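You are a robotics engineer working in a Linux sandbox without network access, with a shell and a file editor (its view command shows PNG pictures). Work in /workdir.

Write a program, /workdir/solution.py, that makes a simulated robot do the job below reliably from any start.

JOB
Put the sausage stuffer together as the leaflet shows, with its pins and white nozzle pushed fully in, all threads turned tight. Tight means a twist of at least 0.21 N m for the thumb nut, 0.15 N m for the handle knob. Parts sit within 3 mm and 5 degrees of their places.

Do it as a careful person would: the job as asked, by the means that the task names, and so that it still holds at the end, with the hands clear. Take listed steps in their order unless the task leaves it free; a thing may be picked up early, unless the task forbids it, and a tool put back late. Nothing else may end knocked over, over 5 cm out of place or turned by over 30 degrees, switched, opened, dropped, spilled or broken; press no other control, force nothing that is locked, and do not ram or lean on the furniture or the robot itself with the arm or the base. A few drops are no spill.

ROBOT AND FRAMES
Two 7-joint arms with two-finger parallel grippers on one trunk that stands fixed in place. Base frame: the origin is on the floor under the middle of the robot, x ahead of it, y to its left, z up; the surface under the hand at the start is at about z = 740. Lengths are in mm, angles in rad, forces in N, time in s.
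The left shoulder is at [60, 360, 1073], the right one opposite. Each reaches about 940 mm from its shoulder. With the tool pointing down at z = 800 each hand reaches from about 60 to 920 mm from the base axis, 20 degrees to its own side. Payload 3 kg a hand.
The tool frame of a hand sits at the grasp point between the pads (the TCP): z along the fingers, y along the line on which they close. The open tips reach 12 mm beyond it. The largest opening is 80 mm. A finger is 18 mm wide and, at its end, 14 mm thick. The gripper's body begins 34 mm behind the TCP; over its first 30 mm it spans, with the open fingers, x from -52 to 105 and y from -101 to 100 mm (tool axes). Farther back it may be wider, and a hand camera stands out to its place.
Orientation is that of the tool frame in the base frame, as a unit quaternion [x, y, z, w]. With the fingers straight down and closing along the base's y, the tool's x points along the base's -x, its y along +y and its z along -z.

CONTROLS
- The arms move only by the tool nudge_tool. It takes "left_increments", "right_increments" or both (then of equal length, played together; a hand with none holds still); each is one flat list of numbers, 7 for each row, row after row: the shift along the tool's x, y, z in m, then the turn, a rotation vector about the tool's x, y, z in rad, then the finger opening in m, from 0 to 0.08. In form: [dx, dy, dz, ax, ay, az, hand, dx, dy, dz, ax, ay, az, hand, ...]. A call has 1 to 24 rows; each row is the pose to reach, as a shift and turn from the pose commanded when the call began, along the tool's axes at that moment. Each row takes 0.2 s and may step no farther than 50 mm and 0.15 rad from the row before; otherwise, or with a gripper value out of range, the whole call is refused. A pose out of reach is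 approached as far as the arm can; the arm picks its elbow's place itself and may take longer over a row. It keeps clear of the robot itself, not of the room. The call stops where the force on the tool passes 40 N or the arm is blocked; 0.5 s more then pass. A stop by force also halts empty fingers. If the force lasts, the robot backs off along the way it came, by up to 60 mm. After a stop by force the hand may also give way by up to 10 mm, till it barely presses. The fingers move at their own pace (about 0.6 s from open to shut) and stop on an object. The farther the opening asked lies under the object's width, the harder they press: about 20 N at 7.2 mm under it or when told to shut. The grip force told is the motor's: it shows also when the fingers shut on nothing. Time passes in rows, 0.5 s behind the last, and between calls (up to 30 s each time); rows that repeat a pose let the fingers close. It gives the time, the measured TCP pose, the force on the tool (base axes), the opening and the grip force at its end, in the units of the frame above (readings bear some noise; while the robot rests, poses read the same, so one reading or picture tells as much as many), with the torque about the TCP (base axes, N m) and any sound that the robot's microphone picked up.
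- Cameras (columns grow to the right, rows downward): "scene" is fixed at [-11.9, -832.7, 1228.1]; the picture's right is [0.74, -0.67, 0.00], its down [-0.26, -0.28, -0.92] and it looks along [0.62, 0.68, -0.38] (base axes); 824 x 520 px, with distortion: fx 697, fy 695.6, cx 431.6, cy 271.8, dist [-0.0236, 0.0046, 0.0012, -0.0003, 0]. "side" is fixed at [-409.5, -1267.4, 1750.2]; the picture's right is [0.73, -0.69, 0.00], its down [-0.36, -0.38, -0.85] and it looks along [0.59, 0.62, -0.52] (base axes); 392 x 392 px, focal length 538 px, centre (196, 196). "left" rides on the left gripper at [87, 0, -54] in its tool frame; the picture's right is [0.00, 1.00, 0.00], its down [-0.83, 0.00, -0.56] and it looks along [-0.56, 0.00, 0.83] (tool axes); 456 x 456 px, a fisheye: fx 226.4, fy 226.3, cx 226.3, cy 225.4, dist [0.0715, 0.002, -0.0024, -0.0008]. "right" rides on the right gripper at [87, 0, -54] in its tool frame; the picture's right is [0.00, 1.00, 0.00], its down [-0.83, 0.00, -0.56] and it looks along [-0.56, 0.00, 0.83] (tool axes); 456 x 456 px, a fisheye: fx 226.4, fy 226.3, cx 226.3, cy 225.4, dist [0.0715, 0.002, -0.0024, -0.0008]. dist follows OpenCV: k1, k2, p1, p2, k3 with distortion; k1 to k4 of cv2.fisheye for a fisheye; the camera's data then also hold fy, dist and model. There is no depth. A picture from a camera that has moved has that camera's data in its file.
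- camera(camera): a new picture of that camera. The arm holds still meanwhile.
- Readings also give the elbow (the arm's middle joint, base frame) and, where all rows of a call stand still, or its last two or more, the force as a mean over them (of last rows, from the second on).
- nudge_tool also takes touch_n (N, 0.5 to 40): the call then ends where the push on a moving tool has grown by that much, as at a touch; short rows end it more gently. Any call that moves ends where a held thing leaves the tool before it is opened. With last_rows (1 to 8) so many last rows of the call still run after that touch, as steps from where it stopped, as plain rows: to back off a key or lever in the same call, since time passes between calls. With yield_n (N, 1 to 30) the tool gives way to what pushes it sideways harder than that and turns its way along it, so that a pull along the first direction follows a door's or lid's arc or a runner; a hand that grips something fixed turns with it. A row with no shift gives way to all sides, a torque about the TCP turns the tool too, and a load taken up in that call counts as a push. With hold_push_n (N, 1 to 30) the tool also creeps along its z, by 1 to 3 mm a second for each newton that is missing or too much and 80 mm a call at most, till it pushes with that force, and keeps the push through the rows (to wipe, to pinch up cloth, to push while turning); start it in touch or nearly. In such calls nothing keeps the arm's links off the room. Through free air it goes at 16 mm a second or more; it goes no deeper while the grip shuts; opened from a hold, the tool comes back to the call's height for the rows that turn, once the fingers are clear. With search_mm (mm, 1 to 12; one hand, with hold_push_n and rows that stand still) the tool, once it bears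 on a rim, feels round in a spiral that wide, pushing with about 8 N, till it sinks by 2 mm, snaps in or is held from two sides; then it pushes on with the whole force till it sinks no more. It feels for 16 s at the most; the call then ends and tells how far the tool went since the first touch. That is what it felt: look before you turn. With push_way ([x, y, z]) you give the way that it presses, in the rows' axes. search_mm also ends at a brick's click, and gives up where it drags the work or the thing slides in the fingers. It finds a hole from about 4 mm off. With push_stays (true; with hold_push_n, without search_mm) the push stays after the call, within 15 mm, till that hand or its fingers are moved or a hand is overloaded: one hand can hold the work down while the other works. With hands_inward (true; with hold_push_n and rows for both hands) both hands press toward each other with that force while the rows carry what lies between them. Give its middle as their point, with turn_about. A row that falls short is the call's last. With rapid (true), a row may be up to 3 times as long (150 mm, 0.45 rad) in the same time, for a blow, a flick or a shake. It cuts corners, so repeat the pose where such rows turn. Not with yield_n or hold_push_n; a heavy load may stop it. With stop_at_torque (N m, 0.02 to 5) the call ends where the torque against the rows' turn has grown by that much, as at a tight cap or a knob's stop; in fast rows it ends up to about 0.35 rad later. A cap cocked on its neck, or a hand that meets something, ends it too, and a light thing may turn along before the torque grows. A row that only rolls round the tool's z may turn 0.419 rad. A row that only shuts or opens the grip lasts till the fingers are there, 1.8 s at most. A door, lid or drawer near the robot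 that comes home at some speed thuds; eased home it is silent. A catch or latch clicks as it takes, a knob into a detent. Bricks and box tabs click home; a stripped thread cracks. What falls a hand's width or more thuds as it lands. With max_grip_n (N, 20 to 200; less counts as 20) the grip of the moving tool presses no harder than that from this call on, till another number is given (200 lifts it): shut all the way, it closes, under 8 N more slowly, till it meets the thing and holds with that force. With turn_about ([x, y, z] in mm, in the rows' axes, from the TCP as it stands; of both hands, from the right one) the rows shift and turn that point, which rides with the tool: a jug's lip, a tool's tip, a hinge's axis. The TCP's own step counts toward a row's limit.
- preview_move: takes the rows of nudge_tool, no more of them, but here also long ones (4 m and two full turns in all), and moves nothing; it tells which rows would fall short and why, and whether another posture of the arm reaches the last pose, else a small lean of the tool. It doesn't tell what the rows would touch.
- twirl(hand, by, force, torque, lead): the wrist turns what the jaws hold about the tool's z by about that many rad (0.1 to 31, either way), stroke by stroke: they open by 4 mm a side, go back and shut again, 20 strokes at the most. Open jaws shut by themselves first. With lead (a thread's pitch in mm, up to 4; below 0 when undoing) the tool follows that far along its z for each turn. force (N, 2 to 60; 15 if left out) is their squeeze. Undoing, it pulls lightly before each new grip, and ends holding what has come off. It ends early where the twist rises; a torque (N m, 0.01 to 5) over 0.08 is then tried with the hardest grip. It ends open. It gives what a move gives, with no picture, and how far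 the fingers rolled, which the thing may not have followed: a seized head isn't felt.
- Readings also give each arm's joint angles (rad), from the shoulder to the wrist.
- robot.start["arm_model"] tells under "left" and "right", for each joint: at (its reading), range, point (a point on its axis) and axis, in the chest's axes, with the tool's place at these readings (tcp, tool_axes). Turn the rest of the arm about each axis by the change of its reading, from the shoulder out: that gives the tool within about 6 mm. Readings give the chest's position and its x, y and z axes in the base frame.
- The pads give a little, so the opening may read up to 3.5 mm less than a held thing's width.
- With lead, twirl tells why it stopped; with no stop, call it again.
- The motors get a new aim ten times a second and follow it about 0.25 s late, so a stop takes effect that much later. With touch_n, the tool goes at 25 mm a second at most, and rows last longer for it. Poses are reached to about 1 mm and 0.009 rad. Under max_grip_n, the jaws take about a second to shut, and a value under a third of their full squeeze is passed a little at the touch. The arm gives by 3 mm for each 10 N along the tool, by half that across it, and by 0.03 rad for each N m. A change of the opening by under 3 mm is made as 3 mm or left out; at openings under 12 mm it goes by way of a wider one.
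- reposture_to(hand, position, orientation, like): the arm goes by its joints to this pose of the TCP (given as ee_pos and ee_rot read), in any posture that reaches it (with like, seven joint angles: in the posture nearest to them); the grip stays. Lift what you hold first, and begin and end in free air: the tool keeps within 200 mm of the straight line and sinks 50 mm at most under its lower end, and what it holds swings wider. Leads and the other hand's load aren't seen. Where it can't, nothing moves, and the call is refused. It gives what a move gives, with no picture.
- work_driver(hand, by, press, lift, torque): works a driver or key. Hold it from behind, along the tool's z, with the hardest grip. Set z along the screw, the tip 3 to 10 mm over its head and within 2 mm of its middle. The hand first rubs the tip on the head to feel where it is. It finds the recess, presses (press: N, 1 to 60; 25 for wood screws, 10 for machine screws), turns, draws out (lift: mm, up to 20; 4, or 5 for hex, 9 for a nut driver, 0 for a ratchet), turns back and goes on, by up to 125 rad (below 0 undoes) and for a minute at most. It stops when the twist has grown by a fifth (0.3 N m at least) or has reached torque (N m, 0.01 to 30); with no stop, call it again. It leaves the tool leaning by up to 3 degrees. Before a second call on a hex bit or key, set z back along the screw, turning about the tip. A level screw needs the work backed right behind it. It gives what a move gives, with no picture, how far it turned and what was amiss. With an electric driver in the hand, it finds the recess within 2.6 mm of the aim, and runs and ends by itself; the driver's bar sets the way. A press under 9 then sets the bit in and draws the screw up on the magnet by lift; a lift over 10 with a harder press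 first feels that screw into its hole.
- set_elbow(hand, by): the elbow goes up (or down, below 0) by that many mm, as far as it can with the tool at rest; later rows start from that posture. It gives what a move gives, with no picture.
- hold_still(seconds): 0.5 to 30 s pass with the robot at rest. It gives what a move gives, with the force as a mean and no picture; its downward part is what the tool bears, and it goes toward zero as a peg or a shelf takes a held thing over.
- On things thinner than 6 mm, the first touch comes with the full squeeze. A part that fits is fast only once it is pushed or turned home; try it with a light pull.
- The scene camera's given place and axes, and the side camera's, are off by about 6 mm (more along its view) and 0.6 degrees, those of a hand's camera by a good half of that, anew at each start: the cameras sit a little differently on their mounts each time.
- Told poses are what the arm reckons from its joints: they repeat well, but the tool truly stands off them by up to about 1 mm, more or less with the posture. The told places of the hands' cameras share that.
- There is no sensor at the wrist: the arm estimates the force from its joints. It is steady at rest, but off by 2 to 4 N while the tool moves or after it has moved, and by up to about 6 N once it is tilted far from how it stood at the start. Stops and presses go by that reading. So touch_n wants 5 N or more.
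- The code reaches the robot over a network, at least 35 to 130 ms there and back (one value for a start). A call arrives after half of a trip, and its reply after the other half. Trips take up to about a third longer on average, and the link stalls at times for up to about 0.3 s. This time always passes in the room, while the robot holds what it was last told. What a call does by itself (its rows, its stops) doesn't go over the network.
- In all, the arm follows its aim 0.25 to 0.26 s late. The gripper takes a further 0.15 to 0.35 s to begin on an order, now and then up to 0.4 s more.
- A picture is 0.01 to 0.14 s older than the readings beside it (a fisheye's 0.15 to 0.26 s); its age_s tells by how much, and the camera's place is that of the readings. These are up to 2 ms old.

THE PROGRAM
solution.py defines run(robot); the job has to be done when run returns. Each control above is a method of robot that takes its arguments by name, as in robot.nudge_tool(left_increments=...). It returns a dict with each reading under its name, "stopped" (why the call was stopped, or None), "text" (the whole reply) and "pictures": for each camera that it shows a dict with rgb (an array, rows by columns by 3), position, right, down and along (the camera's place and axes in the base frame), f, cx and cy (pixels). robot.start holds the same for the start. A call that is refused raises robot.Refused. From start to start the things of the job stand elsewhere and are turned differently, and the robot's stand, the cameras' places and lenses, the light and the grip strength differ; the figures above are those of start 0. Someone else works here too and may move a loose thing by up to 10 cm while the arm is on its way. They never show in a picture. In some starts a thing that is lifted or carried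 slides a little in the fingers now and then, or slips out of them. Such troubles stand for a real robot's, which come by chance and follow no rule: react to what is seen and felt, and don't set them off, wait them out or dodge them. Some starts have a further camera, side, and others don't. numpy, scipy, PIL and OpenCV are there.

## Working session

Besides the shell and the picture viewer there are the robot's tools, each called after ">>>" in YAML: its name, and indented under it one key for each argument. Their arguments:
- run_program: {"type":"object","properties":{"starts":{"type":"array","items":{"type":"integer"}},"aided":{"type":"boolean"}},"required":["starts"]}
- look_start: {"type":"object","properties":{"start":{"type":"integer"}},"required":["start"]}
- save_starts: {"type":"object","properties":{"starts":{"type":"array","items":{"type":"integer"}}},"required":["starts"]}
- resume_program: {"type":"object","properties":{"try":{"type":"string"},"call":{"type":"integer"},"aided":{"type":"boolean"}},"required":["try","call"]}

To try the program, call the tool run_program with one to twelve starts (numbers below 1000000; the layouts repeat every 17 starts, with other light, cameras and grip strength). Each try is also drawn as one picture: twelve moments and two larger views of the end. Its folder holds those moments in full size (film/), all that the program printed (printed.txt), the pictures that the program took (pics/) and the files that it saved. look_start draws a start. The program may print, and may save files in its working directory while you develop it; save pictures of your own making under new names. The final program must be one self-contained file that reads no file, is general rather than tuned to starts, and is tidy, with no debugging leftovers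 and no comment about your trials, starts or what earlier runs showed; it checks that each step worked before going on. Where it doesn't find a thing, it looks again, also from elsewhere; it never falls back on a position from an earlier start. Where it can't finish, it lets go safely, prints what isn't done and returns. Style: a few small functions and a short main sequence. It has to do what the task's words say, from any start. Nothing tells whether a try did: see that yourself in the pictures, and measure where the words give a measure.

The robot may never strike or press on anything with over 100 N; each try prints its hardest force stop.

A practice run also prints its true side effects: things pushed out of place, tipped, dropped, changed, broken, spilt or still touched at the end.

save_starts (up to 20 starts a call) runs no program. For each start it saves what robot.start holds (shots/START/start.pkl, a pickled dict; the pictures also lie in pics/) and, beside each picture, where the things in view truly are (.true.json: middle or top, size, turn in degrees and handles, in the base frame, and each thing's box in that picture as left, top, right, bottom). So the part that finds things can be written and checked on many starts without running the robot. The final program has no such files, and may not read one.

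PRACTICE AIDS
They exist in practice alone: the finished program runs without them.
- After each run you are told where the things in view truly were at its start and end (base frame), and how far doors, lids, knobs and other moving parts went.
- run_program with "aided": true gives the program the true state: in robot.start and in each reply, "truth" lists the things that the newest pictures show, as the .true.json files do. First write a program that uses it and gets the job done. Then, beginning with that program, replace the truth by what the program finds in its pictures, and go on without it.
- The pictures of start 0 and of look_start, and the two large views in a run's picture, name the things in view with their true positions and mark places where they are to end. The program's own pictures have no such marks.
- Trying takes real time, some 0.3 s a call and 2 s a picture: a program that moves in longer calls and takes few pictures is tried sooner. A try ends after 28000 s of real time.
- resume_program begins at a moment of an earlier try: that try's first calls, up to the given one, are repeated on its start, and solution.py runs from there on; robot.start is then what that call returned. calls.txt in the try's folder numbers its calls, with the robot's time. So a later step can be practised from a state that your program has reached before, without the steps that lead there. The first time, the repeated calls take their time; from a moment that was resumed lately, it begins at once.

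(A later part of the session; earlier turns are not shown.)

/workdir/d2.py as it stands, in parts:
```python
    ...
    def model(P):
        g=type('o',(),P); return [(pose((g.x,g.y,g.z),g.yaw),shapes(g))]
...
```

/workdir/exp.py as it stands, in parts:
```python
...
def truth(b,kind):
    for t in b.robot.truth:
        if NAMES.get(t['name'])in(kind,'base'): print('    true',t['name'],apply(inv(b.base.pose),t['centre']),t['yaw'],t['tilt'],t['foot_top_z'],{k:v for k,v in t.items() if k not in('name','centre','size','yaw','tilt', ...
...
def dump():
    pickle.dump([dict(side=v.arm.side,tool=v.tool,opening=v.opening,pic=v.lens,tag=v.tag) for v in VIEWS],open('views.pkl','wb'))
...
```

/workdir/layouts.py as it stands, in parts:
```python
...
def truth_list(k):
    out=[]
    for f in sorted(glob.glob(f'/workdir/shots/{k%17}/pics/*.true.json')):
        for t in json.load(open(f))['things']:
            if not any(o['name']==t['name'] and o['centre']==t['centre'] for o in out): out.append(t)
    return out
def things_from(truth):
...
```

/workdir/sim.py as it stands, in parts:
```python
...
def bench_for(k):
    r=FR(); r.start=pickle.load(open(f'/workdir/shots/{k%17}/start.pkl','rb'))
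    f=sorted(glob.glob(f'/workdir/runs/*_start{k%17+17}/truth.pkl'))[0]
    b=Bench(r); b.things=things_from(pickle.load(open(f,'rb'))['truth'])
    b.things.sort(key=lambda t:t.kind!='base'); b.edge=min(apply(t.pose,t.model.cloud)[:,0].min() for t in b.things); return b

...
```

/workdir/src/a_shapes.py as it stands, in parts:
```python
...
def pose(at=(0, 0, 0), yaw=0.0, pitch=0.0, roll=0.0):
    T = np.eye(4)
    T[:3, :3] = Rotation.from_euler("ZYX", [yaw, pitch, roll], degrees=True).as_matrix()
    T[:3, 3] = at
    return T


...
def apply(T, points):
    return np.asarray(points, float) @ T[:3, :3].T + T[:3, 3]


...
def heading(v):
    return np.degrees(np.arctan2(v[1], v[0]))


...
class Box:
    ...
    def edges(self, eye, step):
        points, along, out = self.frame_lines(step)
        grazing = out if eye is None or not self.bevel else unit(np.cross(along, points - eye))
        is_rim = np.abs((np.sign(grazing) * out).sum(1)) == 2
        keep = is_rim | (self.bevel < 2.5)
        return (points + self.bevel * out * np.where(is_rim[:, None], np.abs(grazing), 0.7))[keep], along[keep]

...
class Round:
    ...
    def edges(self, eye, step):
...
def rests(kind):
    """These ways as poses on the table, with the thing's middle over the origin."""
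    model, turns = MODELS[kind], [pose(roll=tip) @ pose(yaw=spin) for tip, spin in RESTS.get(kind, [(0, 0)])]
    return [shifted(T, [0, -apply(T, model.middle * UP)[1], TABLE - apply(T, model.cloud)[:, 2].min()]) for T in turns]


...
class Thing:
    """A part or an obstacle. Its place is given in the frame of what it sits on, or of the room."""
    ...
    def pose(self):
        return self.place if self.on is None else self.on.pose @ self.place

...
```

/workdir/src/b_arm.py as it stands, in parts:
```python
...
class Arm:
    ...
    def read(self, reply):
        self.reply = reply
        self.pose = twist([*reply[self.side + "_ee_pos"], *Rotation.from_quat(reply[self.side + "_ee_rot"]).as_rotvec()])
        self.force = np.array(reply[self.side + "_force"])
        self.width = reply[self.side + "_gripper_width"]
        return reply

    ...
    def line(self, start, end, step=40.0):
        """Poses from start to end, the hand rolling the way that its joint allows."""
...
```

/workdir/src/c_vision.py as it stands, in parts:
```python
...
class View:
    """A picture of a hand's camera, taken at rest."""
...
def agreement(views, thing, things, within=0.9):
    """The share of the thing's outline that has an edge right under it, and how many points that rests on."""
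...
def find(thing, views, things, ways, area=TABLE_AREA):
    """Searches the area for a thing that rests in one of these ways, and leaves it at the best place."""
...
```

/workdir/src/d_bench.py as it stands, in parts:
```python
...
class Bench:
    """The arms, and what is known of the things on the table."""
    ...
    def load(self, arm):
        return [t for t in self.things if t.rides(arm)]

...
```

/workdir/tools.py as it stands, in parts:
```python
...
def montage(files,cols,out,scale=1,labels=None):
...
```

```bash
cd /workdir; cat src/c_vision.py
```

```text
# ---------------------------------------------------------------- pictures

# Mean and spread of log red / green, log green / blue and log brightness, against the grey gripper and the picture's median.
PAINTS = {
    "red": ((0.95, 0.10, -0.7), (0.35, 0.13, 0.6)), "green": ((-0.6, 0.35, -0.6), (0.25, 0.15, 0.6)),
    "blue": ((-0.5, -0.48, -0.45), (0.25, 0.2, 0.6)), "orange": ((0.55, 0.75, -0.3), (0.15, 0.3, 0.6)),
    "yellow": ((0.21, 1.15, -0.3), (0.12, 0.35, 0.6)), "brown": ((0.28, 0.23, -0.48), (0.06, 0.1, 0.3)),
    "white": ((0, 0.02, 0.35), (0.06, 0.08, 0.35)), "black": ((0, 0, -1.3), (0.09, 0.11, 0.6)),
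    "paper": ((0.03, 0.04, 0.1), (0.08, 0.08, 0.5)), "steel": ((0, 0, -0.2), (0.07, 0.09, 0.9)),
    "wood": ((0.21, 0.35, -0.2), (0.04, 0.06, 0.3)),
}


class View:
    """A picture of a hand's camera, taken at rest."""

    def __init__(self, arm, picture):
        self.arm, self.tool, self.opening, self.lens = arm, arm.pose, arm.width, picture
        self.hand = Model(*gripper_shapes(arm.width))
        self.rgb = picture["rgb"].astype(np.float32)
        axes = np.array([picture[k] for k in ("right", "down", "along")]).T
        self.told = twist([*picture["position"], *Rotation.from_matrix(axes).as_rotvec()])

    @property
    def frame(self):
        return self.told @ twist(self.arm.mount)

    def tint(self):
        tint = np.log(cv2.GaussianBlur(self.rgb, (0, 0), 0.7) + 6) @ np.float32([[1, 0, 1 / 3], [-1, 1, 1 / 3], [0, -1, 1 / 3]])
        return tint - [*np.median(tint[425:450, 150:300, :2], (0, 1)), np.median(tint[30:350, 60:400, 2])]

    def unexplained(self, things):
        """1 for the pixels that show neither the hand nor one of these things."""
        size = self.rgb.shape[0]
        mask = cv2.circle(np.zeros((size, size), np.float32), (size // 2, size // 2), int(0.56 * size), 1, -1)
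        for T, model in [(self.tool, self.hand), *((t.pose, t.model) for t in things)]:
            for _, shape in model.solids:
                corners = self.project(apply(T @ shape.frame, shape.edges(None, 15)[0]))
                cv2.fillConvexPoly(mask, cv2.convexHull(corners.clip(-size, 2 * size).astype(np.int32)), 0)
        return cv2.erode(mask, np.ones((3, 3)))

    def project(self, points):
        frame = self.frame
        q = (points - frame[:3, 3]) @ frame[:3, :3]
        r = np.hypot(q[..., 0], q[..., 1]) + 1e-9
        angle = np.arctan2(r, q[..., 2])
        bent = angle * np.polyval([*self.lens["dist"][::-1], 1], angle ** 2) / r
        return q[..., :2] * bent[..., None] * [self.lens["f"], self.lens["fy"]] + [self.lens["cx"], self.lens["cy"]]

    def sees(self, points, things):
        eye, size = self.frame[:3, 3], self.rgb.shape[0]
        px = self.project(points) - size / 2
        free = (np.abs(px).max(1) < 0.48 * size) & (np.hypot(*px.T) < 0.55 * size)
        rays = unit(points - eye)
        for T, model in [(self.tool, self.hand), *((t.pose, t.model) for t in things)]:
            middle = apply(T, model.middle) - eye
            near = free & (middle @ middle - (rays @ middle) ** 2 < (model.radius + 5) ** 2)
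            if near.any():
                free[near] = ~model.hides(apply(inv(T), eye), apply(inv(T), points[near]))
        return free

    def edges(self, points, tangents, reach):
        """The strongest edge within reach pixels of each point: its place, its normal and its contrast."""
        px = self.project(points)
        along = unit(self.project(points + 0.1 * tangents) - px)
        normal = along[:, ::-1] * [1, -1]
        s = np.arange(-np.ceil(reach) - 1, np.ceil(reach) + 1.1, 0.5)
        line = px[:, None] + s[:, None] * normal[:, None]
        profile = sum(sample(self.rgb, line + k * along[:, None], cv2.INTER_CUBIC) for k in (-1, 0, 1)) / 3
        contrast = norm(profile[:, 3:-1] - profile[:, 1:-3], axis=2)
        light = np.maximum(profile, 0) ** 2.2
        slope = norm(light[:, 2:] - light[:, :-2], axis=2)
        a, b, c = slope[:, :-2], slope[:, 1:-1], slope[:, 2:]
        contrast *= (b >= a) & (b >= c)
        best = np.argmax(contrast * np.exp(-(s[2:-2] / reach) ** 2), 1)
        a, b, c, contrast = (v[np.arange(len(px)), best] for v in (a, b, c, contrast))
        offset = s[2:-2][best] + 0.25 * np.clip((c - a) / np.maximum(2 * b - a - c, 1e-6), -1, 1)
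        return px + offset[:, None] * normal, normal, contrast

    def pad_edges(self):
        """The borders of the black finger pads: points and tangents."""
        lines = [((8.4, 9.6, -4), (0, 0, 11.5)), ((-6.5, 9.1, -6.3), (13, 0, 0)), ((8.4, 3, 9.2), (0, 4, 0)), ((-9, 2, -6.3), (0, 4, 0))]
        marks = np.array([[np.add(start, (0, self.opening / 2, 0)) + k * np.array(along), along]
                          for start, along in lines for k in np.linspace(0, 1, 8)])
        marks = np.vstack([marks, marks * [1, -1, 1]])
        return apply(self.tool, marks[:, 0]), unit(marks[:, 1]) @ self.tool[:3, :3].T

    def hits(self, points, tangents, within):
        """For each point, from 0 to 1, whether an edge runs right under it."""
        found, _, contrast = self.edges(points, tangents, 2.8 * within)
        return np.clip(contrast / 10, 0, 1) * np.exp(-(norm(found - self.project(points), axis=1) / within) ** 2)


def likeness(tint, paint):
    """How near a tint comes to the paint, from 0 to 1."""
    mean, spread = np.float32(PAINTS[paint])
    return np.exp(-0.5 * (((tint - mean) / spread) ** 2).sum(-1))


def sample(image, pixels, how=cv2.INTER_LINEAR):
    return cv2.remap(image, pixels.astype(np.float32), None, how)


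FLAT = (6, 6, 0, 0, 0, 4)


def visible_outline(view, thing, things):
    """The edge points of a thing that the view shows, in the thing's frame, about two pixels apart."""
    T = thing.pose
    eye = apply(inv(T), view.frame[:3, 3])
    points, tangents = thing.model.outline(eye, max(round(norm(eye - thing.model.middle) / 55) / 2, 1))
    placed = apply(T, points)
    keep = view.sees(placed, things) & (placed[:, 2] > TABLE + 2.5)
    return points[keep], tangents[keep] @ T[:3, :3].T


def jogged(T, v):
    """A pose shifted, and turned on the spot, along the room's axes."""
    return pose(T[:3, 3]) @ twist(v) @ shifted(T, -T[:3, 3])


def fit(views, loose, things, reaches=(4, 3, 2, 1.5, 1.2), mounts=()):
    """Moves things, and camera mounts, till the model's edges lie on the pictures' edges.

    loose gives for each thing how far it may be off: three shifts and three turns, along the tool's axes if it
    is held, along its own if it sits on something, else along the room's."""
    starts = [(thing, thing.place) for thing in loose]
    spread = np.concatenate([np.r_[s[:3], np.radians(s[3:])] for s in loose.values()] + [[3, 3, 3, 0.006, 0.006, 0.006]] * len(mounts))
    x = np.concatenate([np.zeros(6 * len(loose))] + [arm.mount for arm in mounts])
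    free = np.flatnonzero(spread)

    def adopt(values):
        values = values.reshape(-1, 6)
        for (thing, start), v in zip(starts, values):
            thing.place = twist(v) @ start if isinstance(thing.on, Arm) else start @ twist(v) if thing.on else jogged(start, v)
        for arm, v in zip(mounts, values[len(starts):]):
            arm.mount = v.copy()

    def misses(values):
        adopt(values)
        return np.concatenate([((view.project(apply(thing.pose, points)) - found) * normal).sum(1)
                               for view, thing, points, found, normal, _ in marks])

    for reach in reaches:
        marks = [(view, Thing(None, pose()), view.pad_edges()[0], *view.edges(*view.pad_edges(), reach))
                 for view in views if view.arm in mounts]
        for view, thing in itertools.product(views, things):
            if any(thing.rides(other) for other in loose):
                points, tangents = visible_outline(view, thing, things)
                if len(points):
                    marks.append((view, thing, points, *view.edges(apply(thing.pose, points), tangents, reach)))
        if not marks:
            return
        strength = np.clip(np.concatenate([m[-1] for m in marks]) / 12, 0, 1) ** 2
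        miss = misses(x)
        J = np.stack([(misses(x + 1e-4 * spread * (np.arange(len(x)) == i)) - miss) / 1e-4 for i in free], 1)
        step = np.zeros(len(free))
        for _ in range(8):
            weight = strength / (1 + ((miss + J @ step) / (0.35 * reach)) ** 2) ** 2
            step = -np.linalg.solve(J.T @ (J * weight[:, None]) + np.eye(len(free)), J.T @ (weight * miss) + x[free] / spread[free])
        x[free] += step * spread[free]
        adopt(x)


def agreement(views, thing, things, within=0.9):
    """The share of the thing's outline that has an edge right under it, and how many points that rests on."""
    hits = [np.zeros(0)]
    for view in views:
        points, tangents = visible_outline(view, thing, things)
        if len(points):
            hits.append(view.hits(apply(thing.pose, points), tangents, within))
    hits = np.concatenate(hits)
    return hits.sum() / max(len(hits), 1), len(hits)


# ---------------------------------------------------------------- finding things

CELL, LEVEL = 4.0, 8.0
TABLE_AREA = np.array([[280, -720], [1120, 480]])


def finer(grid):
    return cv2.resize(grid, None, fx=3, fy=3)


class Colours:
    """How well the paints suit the space over an area of the table, level by level, in all views together."""

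    def __init__(self, views, known, area):
        self.coarse = np.stack(np.meshgrid(*(np.arange(*ends, 3 * CELL) for ends in area.T), indexing="ij"), -1)
        self.views, self.masks, self.grid = views, [view.unexplained(known) for view in views], finer(self.coarse)
        self.layer, self.images = functools.cache(self.layer), functools.cache(self.images)

    def images(self, paint):
        return [np.dstack([likeness(view.tint, paint) * mask, mask]) for view, mask in zip(self.views, self.masks)]

    def layer(self, paint, level):
        points = np.dstack([self.coarse, np.full(self.coarse.shape[:2], TABLE + (level + 0.5) * LEVEL)])
        total = sum(sample(image, finer(view.project(points))) for view, image in zip(self.views, self.images(paint)))
        return np.pad(total[..., 0] / np.maximum(total[..., 1], 1), 80)

    def mean(self, paint, points):
        """The mean over these points, for every shift of them over the area."""
        cells, (n, m) = np.c_[np.round(points[:, :2] / CELL) + 80, (points[:, 2] - TABLE) // LEVEL].astype(int), self.grid.shape[:2]
        cells = cells[cells[:, 2] >= 0]
        return sum(self.layer(paint, level)[i:i + n, j:j + m] for i, j, level in cells) / len(cells)

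    def peaks(self, probes, T):
        """The best places for these probes, turned as in T, with their scores."""
        score = np.mean([self.mean(paint, apply(T, inside)) - self.mean(paint, apply(T, around)) for paint, inside, around in probes], 0)
        cells = np.argwhere((score == cv2.dilate(score, np.ones((9, 9)))) & (score > 0.5 * score.max()))
        return [(score[i, j], shifted(T, [*self.grid[i, j], 0])) for i, j in cells]


def guesses(group, colours, rest):
    """Poses at which the colours suit a thing in this rest, with its riders."""
    probes = [t.model.probes(rest @ inv(group[0].pose) @ t.pose) for t in group]
    turns = turnings(group[0].kind, rest, int(np.clip(700 / group[0].model.radius, 3, 10)))
    return [(score, T @ rest) for turned in turns for score, T in colours.peaks(probes, turned @ inv(rest))]


def colouring(views, thing, things, layer=0):
    """How well a paint of the thing shows where it is thought to be, and the share of it that the best view has in sight."""
    paint = thing.model.paints[layer]
    inside = apply(thing.pose, thing.model.painting(paint)[0])
    others = [t for t in things if t is not thing and t is not thing.on]
    seen = [likeness(sample(view.tint, view.project(inside)[None]), paint)[0, view.sees(inside, others)] for view in views]
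    return np.concatenate([*seen, [0]]).mean(), max(map(len, seen)) / len(inside)


def evidence(views, group, things, within=1.0):
    """How strongly the pictures' edges speak for these things being where they are thought to be."""
    share, count = np.array([agreement(views, t, things, within) for t in group]).T
    return (share - 0.2) @ count / (count.sum() + 200) ** 0.5


def try_places(thing, places, views, things, within=1.0):
    """Leaves the thing at the one of these places that suits the pictures best."""
    def rating(place):
        thing.place = place
        return evidence(views, [thing], things, within) * (0.5 + colouring(views, thing, things, -1)[0])

    thing.place = max(places, key=rating)


def find(thing, views, things, ways, area=TABLE_AREA):
    """Searches the area for a thing that rests in one of these ways, and leaves it at the best place."""
    group = [thing] + [t for t in things if t is not thing and t.rides(thing) and t.kind != "column"]
    colours = Colours(views, [t for t in things if not t.rides(thing)], area)
    reaches = np.geomspace(max(6, thing.model.radius / 25), 1.5, 5)

    def rated(guess, reaches=()):
        thing.put(guess[1])
        nearest = sorted(views, key=lambda view: norm(view.frame[:2, 3] - guess[1][:2, 3]))[:4]
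        fit(nearest, {thing: FLAT}, things, reaches)
        return guess[0], thing.pose, guess[0] * evidence(nearest, group, things, 1 if len(reaches) else 2)

    best = sorted((guess for rest in ways for guess in guesses(group, colours, rest)), key=lambda guess: -guess[0])
    best = sorted((rated(guess) for guess in best[:50 * len(ways)] if guess[0] > 0.7 * best[0][0]), key=lambda guess: -guess[2])
    thing.put(max((rated(guess, reaches) for guess in best[:8]), key=lambda guess: guess[2], default=(0, thing.pose))[1])
    try_places(thing, [thing.place @ T for T in LOOKALIKES.get(thing.kind, [pose()])], views, things)
    fit(views, {thing: FLAT}, things, (2, 1.5))


def find_pads(views):
    """Sets the mount of these views' camera roughly, by where the finger pads appear."""
    def hits(shift):
        views[0].arm.mount = np.r_[shift, 0.0, 0.0, 0.0]
        return sum(view.hits(*view.pad_edges(), 2).sum() for view in views[:3])

    hits(max(itertools.product(np.arange(-9, 10, 1.5), np.arange(-9, 10, 1.5), range(-12, 13, 4)), key=hits))
```

```bash
cd /workdir; cat exp.py solution.py pr.sh tools.py
```

```text
# dev harness for aided physics experiments
import glob,os,pickle,time
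for _f in sorted(glob.glob('/workdir/src/[a-e]_*.py')): exec(compile(open(_f).read(),_f,'exec'))
exec(open('/workdir/layouts.py').read())
np.set_printoptions(precision=2,suppress=True,linewidth=200)
FLAT=(6,6,0,0,0,4); HELD=(2,0.7,2,0.3,2,0.3); SEEN=(4,4,0.7,0.08,0.08,2)
VIEWS=[]
class Counting:
    def __init__(s,r): s.r=r; s.start=r.start; s.n=0; s.Refused=r.Refused; s.verbose=False
    def __getattr__(s,k):
        f=getattr(s.r,k)
        def g(**kw):
            s.n+=1; r=f(**kw); s.last=r
            if r.get('truth'): s.truth=r['truth']
            if s.verbose: print('   <%d %s %s> %s'%(s.n,k,{a:b for a,b in kw.items() if 'incr' not in a},brief(r)))
            return r
        return g
def brief(r):
    L=[l for l in r['text'].split('\n') if not any(l.startswith(p) for p in('left_','right_','chest','clock','truth'))]
    return ' | '.join(L)[:400]
def save(b,name):
    idx=lambda o: None if o is None else (o.side if isinstance(o,Arm) else b.things.index(o))
    pickle.dump(dict(n=b.robot.n,things=[(t.kind,t.place,idx(t.on)) for t in b.things],arms=[(a.mount,a.opening) for a in b.arms]),open(f'/workdir/st/{name}.pkl' if False else f'{name}.pkl','wb'))
    print('== saved',name,'at call',b.robot.n,'clock',b.robot.last.get('clock'))
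def restore(robot,f):
    s=pickle.load(open(f,'rb')); R=Counting(robot); R.n=s['n']
    if 'arm_model' not in R.start: R.start['arm_model']=pickle.load(open('/workdir/shots/0/start.pkl','rb'))['arm_model']
    b=Bench(R); b.things=[Thing(k,p) for k,p,_ in s['things']]
    for t,(_,_,o) in zip(b.things,s['things']): t.on=None if o is None else (b.things[o] if isinstance(o,int) else b.arms[o=='left'])
    for a,(m,o) in zip(b.arms,s['arms']): a.mount,a.opening=m,o
    return b
def look(b,arm,tag,show):
    v=b.look(arm); v.tag=tag; VIEWS.append(v); return v
def snap(b,v,show,name):
    exec(open('/workdir/dev.py').read().split('def overlay')[1].join(['def overlay','']),globals())
    cv2.imwrite(f'o_{len(VIEWS):03d}_{name.replace(" ","_")}.png',overlay(v,show,b.things,size=640,full=True))
def cam_pose(target,dist,yaw,tilt):
    T=tool_pose((0,0,0),yaw,tilt); return shifted(T,np.array(target)-apply(T,np.array([87,0,-54])+dist*np.array([-.562,0,.827])))
def calibrate(b,arm):
    b.park(b.arms[arm.sign<0]); V=[]; c=b.base.pose[:3,3]+[0,0,20]
    az=heading(c-arm.shoulder)
    for d,yaw,tilt in[(260,0,-25),(230,0,10),(230,50,0),(240,100,0),(260,-50,-10),(260,-95,-10),(200,0,-25),(260,-30,20)]:
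        T=cam_pose(c,d,az-arm.sign*yaw,tilt)
        if arm.strain(T)<0.95 and b.room(arm,T,80)>20:
            b.travel(arm,T); V.append(look(b,arm,'cal',[]))
    fit(V,{b.base:FLAT},b.things,(10,7,4,3,2,1.5,1.2,1.2),[arm])
    print(arm.side,len(V),'mount',arm.mount[:3],np.degrees(arm.mount[3:]),agreement(V,b.base,b.things),b.base.pose[:3,3])
def level(t): t.place=pose((*t.place[:2,3],TABLE),heading(t.place[:,0]))
def xyz(T): return np.r_[T[:3,3],np.degrees(untwist(T)[3:])]
def plan(b,seat,short=0):
    best=(np.inf,)
    for part in b.all(seat.kind):
        if part.on is b.base: continue
        for arm in b.arms:
            for g in GRIPS[seat.kind]:
                c1,P=easiest(b,arm,seat.kind,g,part.pose,UP*50,[part])
                if c1>=best[0]: continue
                w=b.base.pose[:3,:3]@seat.way
                c2,Q=easiest(b,arm,seat.kind,g,shifted(b.base.pose@seat.place,w*short),w*(seat.stroke+10-short),[part])
                if c1+c2+g.cost<best[0]: best=(c1+c2+g.cost,arm,part,g,P,inv(b.base.pose)@shifted(Q,-w*short))
    return best
def pick(b,arm,part,g,P,lift=50):
    part.put(P,part.on); b.park(b.arms[arm.sign<0]); arm.wound_up() and (b.park(arm),posture(arm,'unwound')); arm.opening=g.opening
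    b.travel(arm,shifted(P@g.tool,UP*50))
    v=look(b,arm,'pick',[]); root=part.on or part
    fit([v],{root:FLAT},b.things,(8,5,3,2,1.5,1.2))
    if part.kind=='barrel': scan_yaw(b,v,part); fit([v],{part:(1,1,0,0,0,3)},b.things)
    if part.on: fit([v],{part:(1,1,.5,.5,.5,2 if part.kind in SPINS else 0)},b.things,(2,1.5,1.2))
    print(' pick',part.kind,arm.side,'moved',xyz(inv(P)@part.pose),'agree',agreement([v],part,b.things)); snap(b,v,[part],'pick'+part.kind)
    if part.kind not in SPINS: part.put(pose(part.pose[:3,3],heading(P[:,0])),part.on)
    G=part.pose@g.tool
    s=arm.follow(shifted(G,UP*25)); s=arm.follow(G,touch_n=8); print('  down',s,xyz(inv(G)@arm.pose))
    arm.jaws(0); print('  width',arm.width,arm.reply[arm.side+'_gripper_force'],'F',arm.force,xyz(inv(G)@arm.pose))
    part.put(part.pose,arm); arm.opening=0
    f0=np.array(b.robot.hold_still(seconds=0.5)[arm.side+'_force'])
    s=arm.follow(shifted(G,UP*lift),step=12); r=arm.read(b.robot.hold_still(seconds=0.5)); print('  lifted',s,arm.width,'F',arm.force,'M',r[arm.side+'_moment'])
def tool_at(b,part,seat,local,left):
    return shifted(b.base.pose@local,b.base.pose[:3,:3]@seat.way*left)@inv(part.place)
def left_of(b,part,seat): return (apply(inv(b.base.pose),part.pose[:3,3])-seat.place[:3,3])
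def align(b,arm,part,seat,local,n=2):
    b.travel(arm,tool_at(b,part,seat,local,seat.stroke+12))
    for k in range(n):
        v=look(b,arm,'align',[]); p0,b0=part.place,b.base.pose; level(b.base)
        fit([v],{part:(3,.7,2,1,2,5) if part.kind=='barrel' else HELD,b.base:SEEN},b.things,(6,4,3,2,1.5,1.2))
        print('  align inhand',xyz(part.place@inv(p0)),'base',xyz(inv(b0)@b.base.pose),'agree',np.array(agreement([v],part,b.things)),np.array(agreement([v],b.base,b.things)))
        snap(b,v,[t for t in b.things if t is part or t.rides(b.base)],'align'+part.kind)
        arm.settle(tool_at(b,part,seat,local,seat.stroke+5))
def push(b,arm,part,seat,local,left=-2,touch=7):
    s=arm.follow(tool_at(b,part,seat,local,left),step=10,touch_n=touch); print('  push',s,'left',left_of(b,part,seat),'F',arm.force); return s
def search(b,arm,part,seat,force=10,mm=4):
    w=arm.pose[:3,:3].T@b.base.pose[:3,:3]@-seat.way
    s=arm.nudge([arm.pose]*2,hold_push_n=force,search_mm=mm,push_way=[float(x) for x in w]); print('  search',s,'left',left_of(b,part,seat),'F',arm.force,brief(arm.reply))
def release(b,arm,part,seat,g,back=UP*45):
    part.put(b.base.pose@seat.place,b.base) if back is not None else None
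    arm.jaws(g.opening); s=arm.follow(shifted(arm.pose,back),step=20)
    v=look(b,arm,'check',[]); level(b.base); fit([v],{b.base:SEEN},b.things); p0=part.place
    fit([v],{part:(1.5,1.5,3,1,1,2)},b.things); print('  check',s,xyz(inv(p0)@part.place),np.array(agreement([v],part,b.things)))
    snap(b,v,[t for t in b.things if t.rides(b.base)],'check'+part.kind); part.place=p0
    truth(b,part.kind)
def truth(b,kind):
    for t in b.robot.truth:
        if NAMES.get(t['name'])in(kind,'base'): print('    true',t['name'],apply(inv(b.base.pose),t['centre']),t['yaw'],t['tilt'],t['foot_top_z'],{k:v for k,v in t.items() if k not in('name','centre','size','yaw','tilt','foot_top_z','box')})
def simple(b,k):
    seat=SEATS[k]; c,arm,part,g,P,local=plan(b,seat); print('STEP',k,seat.kind,arm.side,c,GRIPS[seat.kind].index(g) if False else '',g.width)
    pick(b,arm,part,g,P); align(b,arm,part,seat,local)
    insert(b,arm,part,seat,local)
    release(b,arm,part,seat,g); save(b,f's{k}')

def insert(b,arm,part,seat,local,goal=-2,ok=2.5):
    for k in range(3):
        push(b,arm,part,seat,local,goal)
        left=left_of(b,part,seat)@seat.way
        if left<max(goal,0)+ok: return
        v=look(b,arm,'touch',[]); p0=part.place; b0=b.base.pose; truth(b,part.kind)
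        w=b.base.pose[:3,:3]@seat.way
        if abs(left-seat.stroke)<3: part.put(shifted(part.pose,w*(seat.stroke-left)),arm); left=seat.stroke
        fit([v],{part:(1.5,0.7,0.1,0.3,1.5,0.3),b.base:(1,1,0.1,.05,.05,.5)},b.things,(3,2,1.5,1.2))
        print('  touch inhand',xyz(part.place@inv(p0)),'base',xyz(inv(b0)@b.base.pose),'left',left_of(b,part,seat))
        snap(b,v,[t for t in b.things if t is part or t.rides(b.base)],'touch'+part.kind)
        arm.follow(shifted(arm.pose,w*3)); arm.settle(tool_at(b,part,seat,local,left+3),0.2)
    raise Trouble('stuck')
def dump():
    pickle.dump([dict(side=v.arm.side,tool=v.tool,opening=v.opening,pic=v.lens,tag=v.tag) for v in VIEWS],open('views.pkl','wb'))
def move_to(b,part,at,g,arm):
    c,P=easiest(b,arm,part.kind,g,part.pose,UP*50,[part]); c2,Q=easiest(b,arm,part.kind,g,at,UP*50,[part]); print('MOVE',part.kind,c,c2)
    pick(b,arm,part,g,P)
    b.travel(arm,shifted(Q,UP*15)@inv(part.place)); s=arm.follow(shifted(Q,-UP)@inv(part.place),touch_n=7); print('  set',s,part.pose[:3,3])
    arm.jaws(g.opening); part.put(Q); arm.follow(shifted(arm.pose,UP*50))
def why(b,arm,T,opening):
    return arm.side,round(arm.strain(T),2),[(t.kind,round(t.model.gap(hand_model(opening),inv(t.pose)@T,20),1)) for t in b.things if t.model.gap(hand_model(opening),inv(t.pose)@T,20)<20]
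def probe(b,arm,w,steps,d=1.5):
    T=arm.pose
    for i in range(steps):
        s=arm.nudge([shifted(T,w*d*(i+1))]*4); r=arm.reply
        print('   probe',round(d*(i+1),1),'went',round((arm.pose[:3,3]-T[:3,3])@w,2),'F',np.array(r.get(arm.side+'_mean force',arm.force)),s,[l for l in r['text'].split('\n') if 'sound' in l or 'click' in l or 'hear' in l])
        if s: break
def pin(b,k):
    seat=SEATS[k]; c,arm,part,g,P,local=plan(b,seat,7); print('STEP',k,seat.kind,arm.side,c)
    pick(b,arm,part,g,P); align(b,arm,part,seat,local)
    insert(b,arm,part,seat,local,goal=5)
    w=b.base.pose[:3,:3]@seat.way
    part.put(part.pose,b.base); arm.jaws(g.opening); arm.follow(shifted(arm.pose,w*35))
    v=look(b,arm,'half',[]); truth(b,'pin'); snap(b,v,[t for t in b.things if t.rides(b.base)],'half')
    arm.jaws(0)
    T=b.base.pose@tool_pose((seat.place[0,3],-38.8-5-14-12,44.5),90,33)
    arm.follow(T); save(b,f'half{k}')
    s=arm.follow(shifted(T,-w*22),step=5,touch_n=6); print('  tip push',s,apply(inv(b.base.pose),arm.pose[:3,3]),arm.force,brief(arm.reply)); look(b,arm,'',[]); truth(b,'pin')
    probe(b,arm,-w,6,1); v=look(b,arm,'',[]); truth(b,'pin'); snap(b,v,[t for t in b.things if t.rides(b.base)],'pushed')
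    arm.follow(shifted(arm.pose,w*25+UP*30)); part.put(seat.place@pose(),None); part.place,part.on=seat.place,b.base
    save(b,f's{k}')
def posture(arm,tag=''):
    w,e,roll=arm.joints(arm.pose); r=arm.reply
    print('   posture',tag,arm.side,arm.pose[:3,3].round(),'elbow',np.array(r[arm.side+'_elbow']).round(),'model',e.round(),'q',np.array(r[arm.side+'_joint angles']),'roll',round(roll))
_travel=Bench.travel
def _t(b,arm,goal):
    _travel(b,arm,goal); e=arm.joints(arm.pose)[1]; r=arm.reply; d=norm(e-r[arm.side+'_elbow'])
    if d>45 or 'reach' in r['text'] or norm(arm.pose[:3,3]-goal[:3,3])>2: posture(arm,'dev %.0f miss %.1f'%(d,norm(arm.pose[:3,3]-goal[:3,3])))
Bench.travel=_t
def scan_yaw(b,v,part):
    P=part.place; best=max(range(-40,41,4),key=lambda a:(setattr(part,'place',P@pose(yaw=a)),agreement([v],part,b.things)[0])[1]); part.place=P@pose(yaw=best); print('  yaw scan',best)

def refit_base(b,arm):
    arm.opening=80; b.travel(arm,cam_pose(apply(b.base.pose,(0,-15,40)),390,0,5))
    v=look(b,arm,'',[]); level(b.base); fit([v],{b.base:SEEN},b.things,(12,8,5,3,2,1.5,1.2)); level(b.base); print('  base',b.base.pose[:3,3],agreement([v],b.base,b.things))
def nutstate(b,arm,kind='thumb nut'):
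    r=b.robot.camera(camera=arm.side)
    print('     ',[(t['centre'],t['yaw'],t['tilt'],t['foot_top_z']) for t in b.robot.truth if t['name']==kind and t['centre'][2]>800])
def roll(arm,angles,openings,lead=0,**o):
    rows=[]
    for a,w in zip(angles,openings): rows+=[0,0,lead*a/360e3,0,0,float(np.radians(a)),w/1000]; arm.opening=w
    return arm.read(arm.robot.nudge_tool(**{arm.side+'_increments':rows},**o))['stopped']
exec(open('/workdir/exp.py').read())
def run(robot):
    R_=Counting(robot); b=Bench(R_); R,L=b.arms; TR={}
    def note():
        for t in R_.truth: TR[(t['name'],tuple(t['centre']))]=t
    try:
        for arm in b.arms: arm.follow(shifted(arm.pose,UP*(1080-arm.pose[2,3])))
        for arm in b.arms: arm.follow(tool_pose((590,440*arm.sign,1100)))
        for arm,spots in((R,[(520,-500),(520,-190),(760,-190),(740,-480)]),(L,[(520,330),(520,50),(740,60),(760,330)])):
            for x,y in spots:
                arm.follow(tool_pose((x,y,1075),0,-10)); look(b,arm,'survey',[]); note()
            arm.follow(tool_pose((590,440*arm.sign,1100)))
        b.things=things_from(list(TR.values()))
        for t in TR.values():
            if t['name']=='leaflet': print(t)
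        for arm in b.arms:
            b.base.place=[t for t in things_from(list(TR.values())) if t.kind=='base'][0].place
            p0=b.base.pose
            calibrate(b,arm); print(xyz(inv(p0)@b.base.pose))
            arm.jaws(0); look(b,arm,'shut',[]); arm.jaws(80)
    finally:
        dump(); pickle.dump(dict(truth=list(TR.values()),start={k:v for k,v in robot.start.items()}),open('truth.pkl','wb'))
#!/bin/bash
d=$(ls -d /workdir/runs/* | tail -1); cat $d/printed.txt | sed 's/stopped in row [0-9]* (\(left\|right\) hand): the force on the tool changed[^|]*tool got/TOUCH/; s/[a-z]* joints allow a turn[^]]*]//' | cut -c1-${1:-260}
import cv2, numpy as np, json, pickle, glob
def crop(src,box,scale,out):
    im=cv2.imread(src)
    x0,y0,x1,y1=box
    c=cv2.resize(im[y0:y1,x0:x1],None,fx=scale,fy=scale,interpolation=cv2.INTER_CUBIC)
    cv2.imwrite(out,c)
def montage(files,cols,out,scale=1,labels=None):
    ims=[cv2.imread(f) if isinstance(f,str) else f for f in files]
    ims=[cv2.resize(i,None,fx=scale,fy=scale,interpolation=cv2.INTER_CUBIC if scale>1 else cv2.INTER_AREA) for i in ims]
    h=max(i.shape[0] for i in ims); w=max(i.shape[1] for i in ims)
    rows=(len(ims)+cols-1)//cols
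    M=np.zeros((rows*h,cols*w,3),np.uint8)
    for k,i in enumerate(ims):
        M[k//cols*h:k//cols*h+i.shape[0],k%cols*w:k%cols*w+i.shape[1]]=i
        if labels: cv2.putText(M,str(labels[k]),(k%cols*w+3,k//cols*h+14),0,0.45,(0,255,255),1)
    cv2.imwrite(out,M)
```

```bash
cd /workdir; export OMP_NUM_THREADS=1; cat > t6.py <<'EOF'
exec(open('dev.py').read())
class FR: pass
out={}
for k in range(17):
    r=FR(); r.start=pickle.load(open(f'/workdir/shots/{k}/start.pkl','rb'))
    b=Bench(r); V=[View(a,r.start['pictures'][a.side]) for a in b.arms]
    things=things_from(truth_list(k))
    lf=[t for t in things if t.kind=='leaflet']
    if k<9:
        T=things_from(pickle.load(open(f'runs/037_start{k+17}/truth.pkl','rb'))['truth']); u=[t for t in T if t.kind=='leaflet'][0]
    t=Thing('leaflet',pose()); things.append(t)
    find(t,V,things,rests('leaflet'))
    print(k,len(things),len(lf),t.pose[:2,3].round(),round(heading(t.pose[:,0])),np.array(agreement(V,t,things)),(u.pose[:2,3].round(),round(heading(u.pose[:,0]))) if k<9 else '',flush=True)
    out[k]=t.pose
pickle.dump(out,open('v/leaf.pkl','wb'))
EOF
python t6.py; python t2.py 17 18 19 20
```

```text
0 17 0 [1036. -383.] 99 [  0.64 129.  ] (array([ 965., -132.]), -104)
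1 17 0 [940. -69.] -96 [  0.75 417.  ] (array([940., -73.]), -96)
2 13 1 [473. 292.] -98 [  0.42 370.  ] (array([ 892., -233.]), -92)
3 17 0 [929. -52.] -90 [  0.61 395.  ] (array([928., -48.]), -90)
4 13 1 [439. 286.] -117 [  0.32 584.  ] (array([ 857., -119.]), -98)
5 17 0 [511. 312.] -96 [  0.26 707.  ] (array([1006.,   52.]), -90)
6 17 0 [1020. -376.] 89 [  0.56 143.  ] (array([1028., -200.]), -95)
7 17 0 [957.  17.] -91 [  0.44 420.  ] (array([1001.,  -36.]), -84)
8 17 0 [ 338. -454.] 90 [  0.66 236.  ] (array([1001.,  -50.]), -94)
9 17 0 [ 388. -478.] 90 [  0.83 240.  ] 
10 17 0 [478. 280.] -90 [  0.49 504.  ] 
11 12 0 [978.  16.] -92 [  0.7 377. ] 
12 17 0 [ 882. -256.] -90 [  0.57 152.  ] 
13 17 0 [923. -74.] -92 [  0.57 494.  ] 
14 17 0 [1059.  -68.] -95 [  0.53 394.  ] 
15 17 0 [995.  15.] -87 [  0.69 294.  ] 
16 17 0 [833.  29.] -89 [  0.53 423.  ] 
17: barr 0.64 0.60 1.2/0|pin 0.57 0.64 2.0/5| 18 [-0.05  0.25 -0.2 ] [-0.24  0.12 -0.08]
18: barr 0.65 0.62 0.8/0| 19 [-0.07 -0.03 -0.21] [ 0.17  0.3  -0.08]
19: barr 0.72 0.54 0.7/-0| 17 [-0.14  0.02  0.03] [-0.07  0.02 -0.17]
20: barr 0.64 0.72 0.7/1|hand 0.72 0.45 0.9/-0| 18 [-0.25 -0.49  0.13] [-0.14 -0.34 -0.05]
```

```bash
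cd /workdir; export OMP_NUM_THREADS=1; cat >> dev.py <<'EOF'
def topview(b,title='',s=0.5):
    im=np.full((int(850*s),int(1250*s),3),255,np.uint8)
    px=lambda p:(int((500-p[1])*s),int((1150-p[0])*s))
    for x in range(300,1151,100): cv2.line(im,px((x,500)),px((x,-750)),(230,230,230)); cv2.putText(im,str(x),px((x,500)),0,.3,(0,0,0))
    for y in range(-700,501,100): cv2.line(im,px((300,y)),px((1150,y)),(230,230,230)); cv2.putText(im,str(y),px((305,y)),0,.3,(0,0,0))
    for t in b.things:
        for _,sh in t.model.solids:
            P=apply(t.pose@sh.frame,sh.edges(None,7)[0]); cv2.polylines(im,[cv2.convexHull(np.array([px(p) for p in P],np.int32))],True,(0,0,200) if t.kind in('base','leaflet','holder') else (150,0,0),1)
        if not t.on: cv2.putText(im,t.kind[:4],px(t.pose[:3,3]+[-12,10,0]),0,.35,(0,100,0))
    cv2.putText(im,title,(40,15),0,.5,(0,0,0)); return im
EOF
cat > t7.py <<'EOF'
exec(open('sim.py').read().split("if __name__")[0])
montage([topview(bench_for(k),f'L{k}') for k in map(int,sys.argv[1:])],2,'v/top.png')
EOF
python t7.py 1 2 5 6
```

```text
(no output)
```

View /workdir/v/top.png

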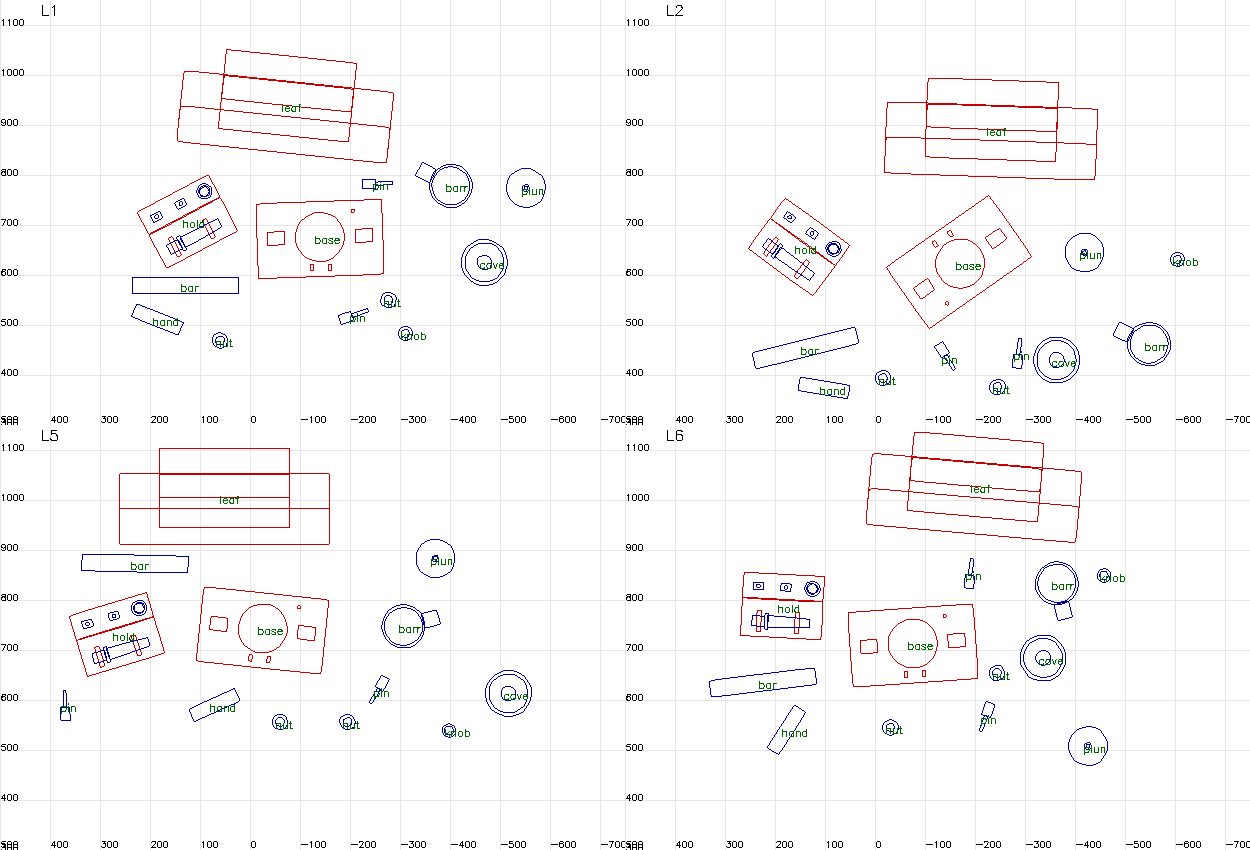

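```bash
cd /workdir; grep -h -A3 " pick \(bar\|handle\|barrel\|plunger\|column\|cover\|pin\|nut\|knob\|white\|yellow\)" runs/0[0-3]*/printed.txt | grep -E "pick|lifted|width" | cut -c1-150 | awk '!s[$0]++' | head -70; grep -h -A3 "align inhand" runs/020*/printed.txt | tail -12 | cut -c1-200
```

```text
 pick yellow nozzle right moved [ 1.99 -1.43  0.7  -0.09 -0.11  0.38] agree (np.float64(0.5651661105722021), 486)
  width 16.5 26.1 F [-1.4 -0.5 -0.2] [-0.11  0.08  0.1  -0.15  0.23 -0.03]
  lifted None 16.5 F [-1.1 -1.3  0.5] M [-0.02, -0.12, -0.02]
 pick column left moved [ 2.39 -2.47 -0.02 -0.01 -0.1   0.16] agree (np.float64(0.6920392615585533), 298)
  width 14.0 26.0 F [-1.5  1.6 -1.5] [-0.1  -0.1   0.08 -0.02 -0.23  0.49]
  lifted None 14.0 F [-0.5  1.1 -0.9] M [-0.03, 0.13, 0.0]
 pick column left moved [ 0.77  0.65 -0.05 -0.1  -0.26 -0.18] agree (np.float64(0.6685371041757645), 284)
  width 20.0 25.4 F [0.8 1.3 0. ] [-0.47 -0.19 -0.14 -0.1   0.06  0.06]
  lifted None 20.0 F [-0.4  1.1 -1.1] M [0.14, 0.01, 0.04]
 pick yellow nozzle right moved [ 2.26 -1.42  0.59  0.13 -0.4   0.47] agree (np.float64(0.5692091340633674), 490)
  width 16.5 25.6 F [-1.  -1.3  1.8] [-0.04  0.42 -0.11 -0.36 -0.17 -0.19]
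  lifted None 16.5 F [-0.7 -1.6 -0.4] M [0.12, -0.22, 0.06]
 pick column left moved [ 2.25 -2.82 -0.07  0.04  0.03  0.49] agree (np.float64(0.6927061201073612), 296)
  width 14.0 25.9 F [ 1.9  2.9 -1.4] [-0.01 -0.65  0.53 -0.18  0.54 -0.07]
  lifted None 14.0 F [ 1.2  0.6 -3.1] M [0.05, 0.26, 0.1]
 pick column left moved [ 0.67  1.44 -0.26 -0.06 -0.21  0.54] agree (np.float64(0.6734727923487611), 284)
  width 20.0 25.9 F [ 0.7  2.  -1. ] [-0.24  0.35  0.    0.17 -0.24  0.03]
  lifted None 20.0 F [-0.7  1.3 -0.4] M [0.06, 0.04, 0.1]
 pick pin right moved [-1.35 -0.58  0.    0.    0.   -0.7 ] agree (np.float64(0.6610597936542557), 193)
  width 17.5 26.0 F [ 0.1 -1.2  1.8] [ 0.5   0.02  1.1  -0.14  0.34  0.63]
  lifted None 17.5 F [ 1.1 -1.1 -0.1] M [0.1, 0.05, -0.01]
 pick pin right moved [ 0.21  3.29  0.    0.    0.   -0.58] agree (np.float64(0.6715907959320795), 147)
  width 17.5 25.9 F [-1.1 -1.6  2.4] [ 0.87  0.04  0.2   0.16  0.2  -0.23]
  lifted None 17.5 F [-1.7 -1.2  0.7] M [0.07, -0.24, -0.01]
 pick yellow nozzle right moved [ 2.25 -2.11  0.66 -0.21 -0.22  0.51] agree (np.float64(0.5777886402297135), 483)
  width 16.5 26.7 F [-1.5 -2.2  1.4] [ 0.28  0.15 -0.16  0.32 -0.12 -0.27]
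  lifted None 16.5 F [-0.5  0.1  0.7] M [-0.05, -0.06, 0.01]
 pick column left moved [ 2.82 -2.94  0.03 -0.15  0.1   0.84] agree (np.float64(0.6494674419644405), 293)
  width 14.0 26.4 F [ 0.3 -0.3 -1.4] [-0.12 -0.19  0.33  0.18  0.22 -0.25]
  lifted None 14.0 F [ 1.6 -0.5 -3.7] M [0.12, 0.26, -0.04]
 pick column left moved [ 0.46  0.18  0.08 -0.17 -0.26  0.81] agree (np.float64(0.6914579265749675), 289)
  width 20.0 26.3 F [-1.8  0.6  1. ] [ 0.23 -0.34  0.12 -0.05  0.35  0.19]
  lifted None 20.0 F [-0.5  1.9 -0.6] M [-0.05, -0.04, -0.04]
 pick pin right moved [-0.65 -1.03  0.    0.    0.   -0.7 ] agree (np.float64(0.639053247868989), 147)
  width 17.5 26.0 F [ 0.4 -2.2  3. ] [-0.4  -0.43  0.19  0.14  0.18 -0.14]
  lifted None 17.5 F [-1.4  0.4  0. ] M [-0.04, -0.22, -0.09]
 pick pin left moved [ 1.15 -1.95  0.    0.    0.    0.12] agree (np.float64(0.6583704370338723), 145)
  width 17.5 25.7 F [1.1 1.1 1.4] [ 0.1   0.2   0.61 -0.04  0.27  0.25]
  lifted None 17.5 F [ 1.1  3.3 -0.6] M [-0.25, 0.25, 0.01]
 pick pin left moved [0.82 2.31 0.   0.   0.   0.64] agree (np.float64(0.7941945619946204), 148)
  width 17.5 25.2 F [ 0.7  0.7 -2.1] [-0.01 -0.49  0.44 -0.25  0.4  -0.12]
  lifted None 17.5 F [0.2 1.  0.1] M [0.25, 0.08, -0.06]
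 pick barrel right moved [-2.09  0.57  0.    0.    0.   -0.07] agree (np.float64(0.6452353968036325), 496)
  width 4.0 26.2 F [-0.4  0.   1. ] [-0.54 -0.56  0.    0.24 -0.21  0.28]
  lifted None 4.0 F [-0.1 -2.  -3.6] M [0.35, 0.0, -0.1]
 pick barrel right moved [-2.    0.02  0.    0.    0.    0.22] agree (np.float64(0.6523786935682437), 495)
  width 4.0 26.2 F [-0.7 -0.3  2.5] [-0.31  0.36 -0.4   0.09  0.35 -0.12]
  lifted None 4.0 F [-1.3 -0.8 -4.1] M [0.37, -0.09, 0.02]
 pick barrel right moved [-2.18  0.2   0.    0.    0.    0.07] agree (np.float64(0.5891552137881039), 496)
  width 4.0 26.0 F [-1.5 -0.8  1.8] [ 0.67 -0.08 -0.1   0.23  0.01  0.3 ]
  lifted None 4.0 F [-0.9 -1.3 -3.1] M [0.27, -0.06, -0.04]
 pick barrel right moved [-2.11  0.09  0.    0.    0.   -0.06] agree (np.float64(0.6046537232803774), 496)
  width 4.0 26.2 F [ 0.  -1.7  0.8] [-0.41 -0.22  0.5   0.21  0.24 -0.06]
  lifted None 4.0 F [ 0.5 -1.6 -3.5] M [0.41, 0.06, -0.14]
 pick white nozzle right moved [ 2.9   3.34  0.26 -0.26  0.   -1.15] agree (np.float64(0.5684706427108169), 386)
  width 20.5 25.9 F [-1.  -2.   1.5] [ 0.66 -0.    1.23  0.02  0.23 -0.21]
  lifted None 20.5 F [-0.5 -1.2  0.4] M [0.12, -0.04, -0.08]
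 pick plunger right moved [0.54 1.07 0.   0.   0.   0.  ] agree (np.float64(0.7811032241369011), 417)
  width 13.8 26.1 F [-1.  -1.8  1.7] [-1.11 -0.21 -0.1  -0.17  0.19 -0.29]
  lifted None 13.8 F [-0.2 -1.  -1.7] M [0.1, -0.07, 0.06]
 pick cover right moved [-1.21 -1.46  0.    0.    0.    0.17] agree (np.float64(0.7136376387484599), 260)
  width 28.5 26.0 F [ 0.  -1.9  0.5] [-0.49  0.15 -0.12 -0.06  0.14 -0.18]
  lifted None 28.5 F [-1.2 -0.9 -1.8] M [0.08, 0.23, 0.03]
 pick bar left moved [ 0.92 -1.13  0.    0.    0.    0.61] agree (np.float64(0.8064656097886204), 469)
  width 31.8 26.0 F [ 0.7  1.7 -1. ] [-0.31 -0.21  0.3  -0.49  0.14 -0.01]
  lifted None 31.8 F [ 0.4  1.3 -2.4] M [-0.11, 0.03, 0.14]
 pick nut right moved [ 0.04  0.21  0.    0.    0.   -0.  ] agree (np.float64(0.5006958091702235), 140)
  width 30.8 26.1 F [-1.5 -0.5  0. ] [-0.06  0.09  0.8   0.2  -0.1   0.  ]
  lifted None 30.8 F [-1.6  0.2  0.2] M [0.02, -0.11, -0.05]
 pick handle right moved [ 2.39  0.48  0.    0.    0.   -0.27] agree (np.float64(0.5514165204243118), 250)
--
  align inhand [-0.19 -0.36  0.43  0.05  0.08  0.06] base [ 0.22  0.52 -0.09  0.17  0.02  0.34] agree [  0.7 309. ] [ 0.89 25.  ]
  align inhand [-0.28 -0.15  0.    0.04  0.07  0.05] base [-0.52 -0.15  0.02 -0.    0.01 -0.14] agree [  0.69 311.  ] [ 0.91 27.  ]
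  push stopped in row 13 (right hand): the force on the tool changed by as much as was asked; the commanded pose now lies on the row's line, as far along as the tool got left [-0.21 -0.61  0.54] F [-2
  check None [-0.32 -0.53  0.02 -0.41  0.15  0.1 ] [  0.74 236.  ]
    true stuffer base [ 0.02 -6.19 27.29] -88.0 0 [740.0, 796.0] {}
--
  align inhand [-0.2  -0.82 -0.26  0.01 -0.11 -0.22] base [ 2.53 -3.23 -0.63 -0.05 -0.03  0.4 ] agree [  0.88 431.  ] [ 0.96 68.  ]
  align inhand [ 0.17  0.11  0.08 -0.01  0.01 -0.08] base [-0.72 -0.55 -0.13  0.01 -0.    0.34] agree [  0.86 432.  ] [ 0.76 63.  ]
  push None left [ 0.12  0.28 -0.03] F [-0.1  1.9  1.6]
  check None [ 0.93 -0.01 -0.32 -0.14  0.    0.03] [  0.84 390.  ]
    true stuffer base [-0.55 -2.18 27.7 ] -88.0 0 [740.0, 796.0] {}
```

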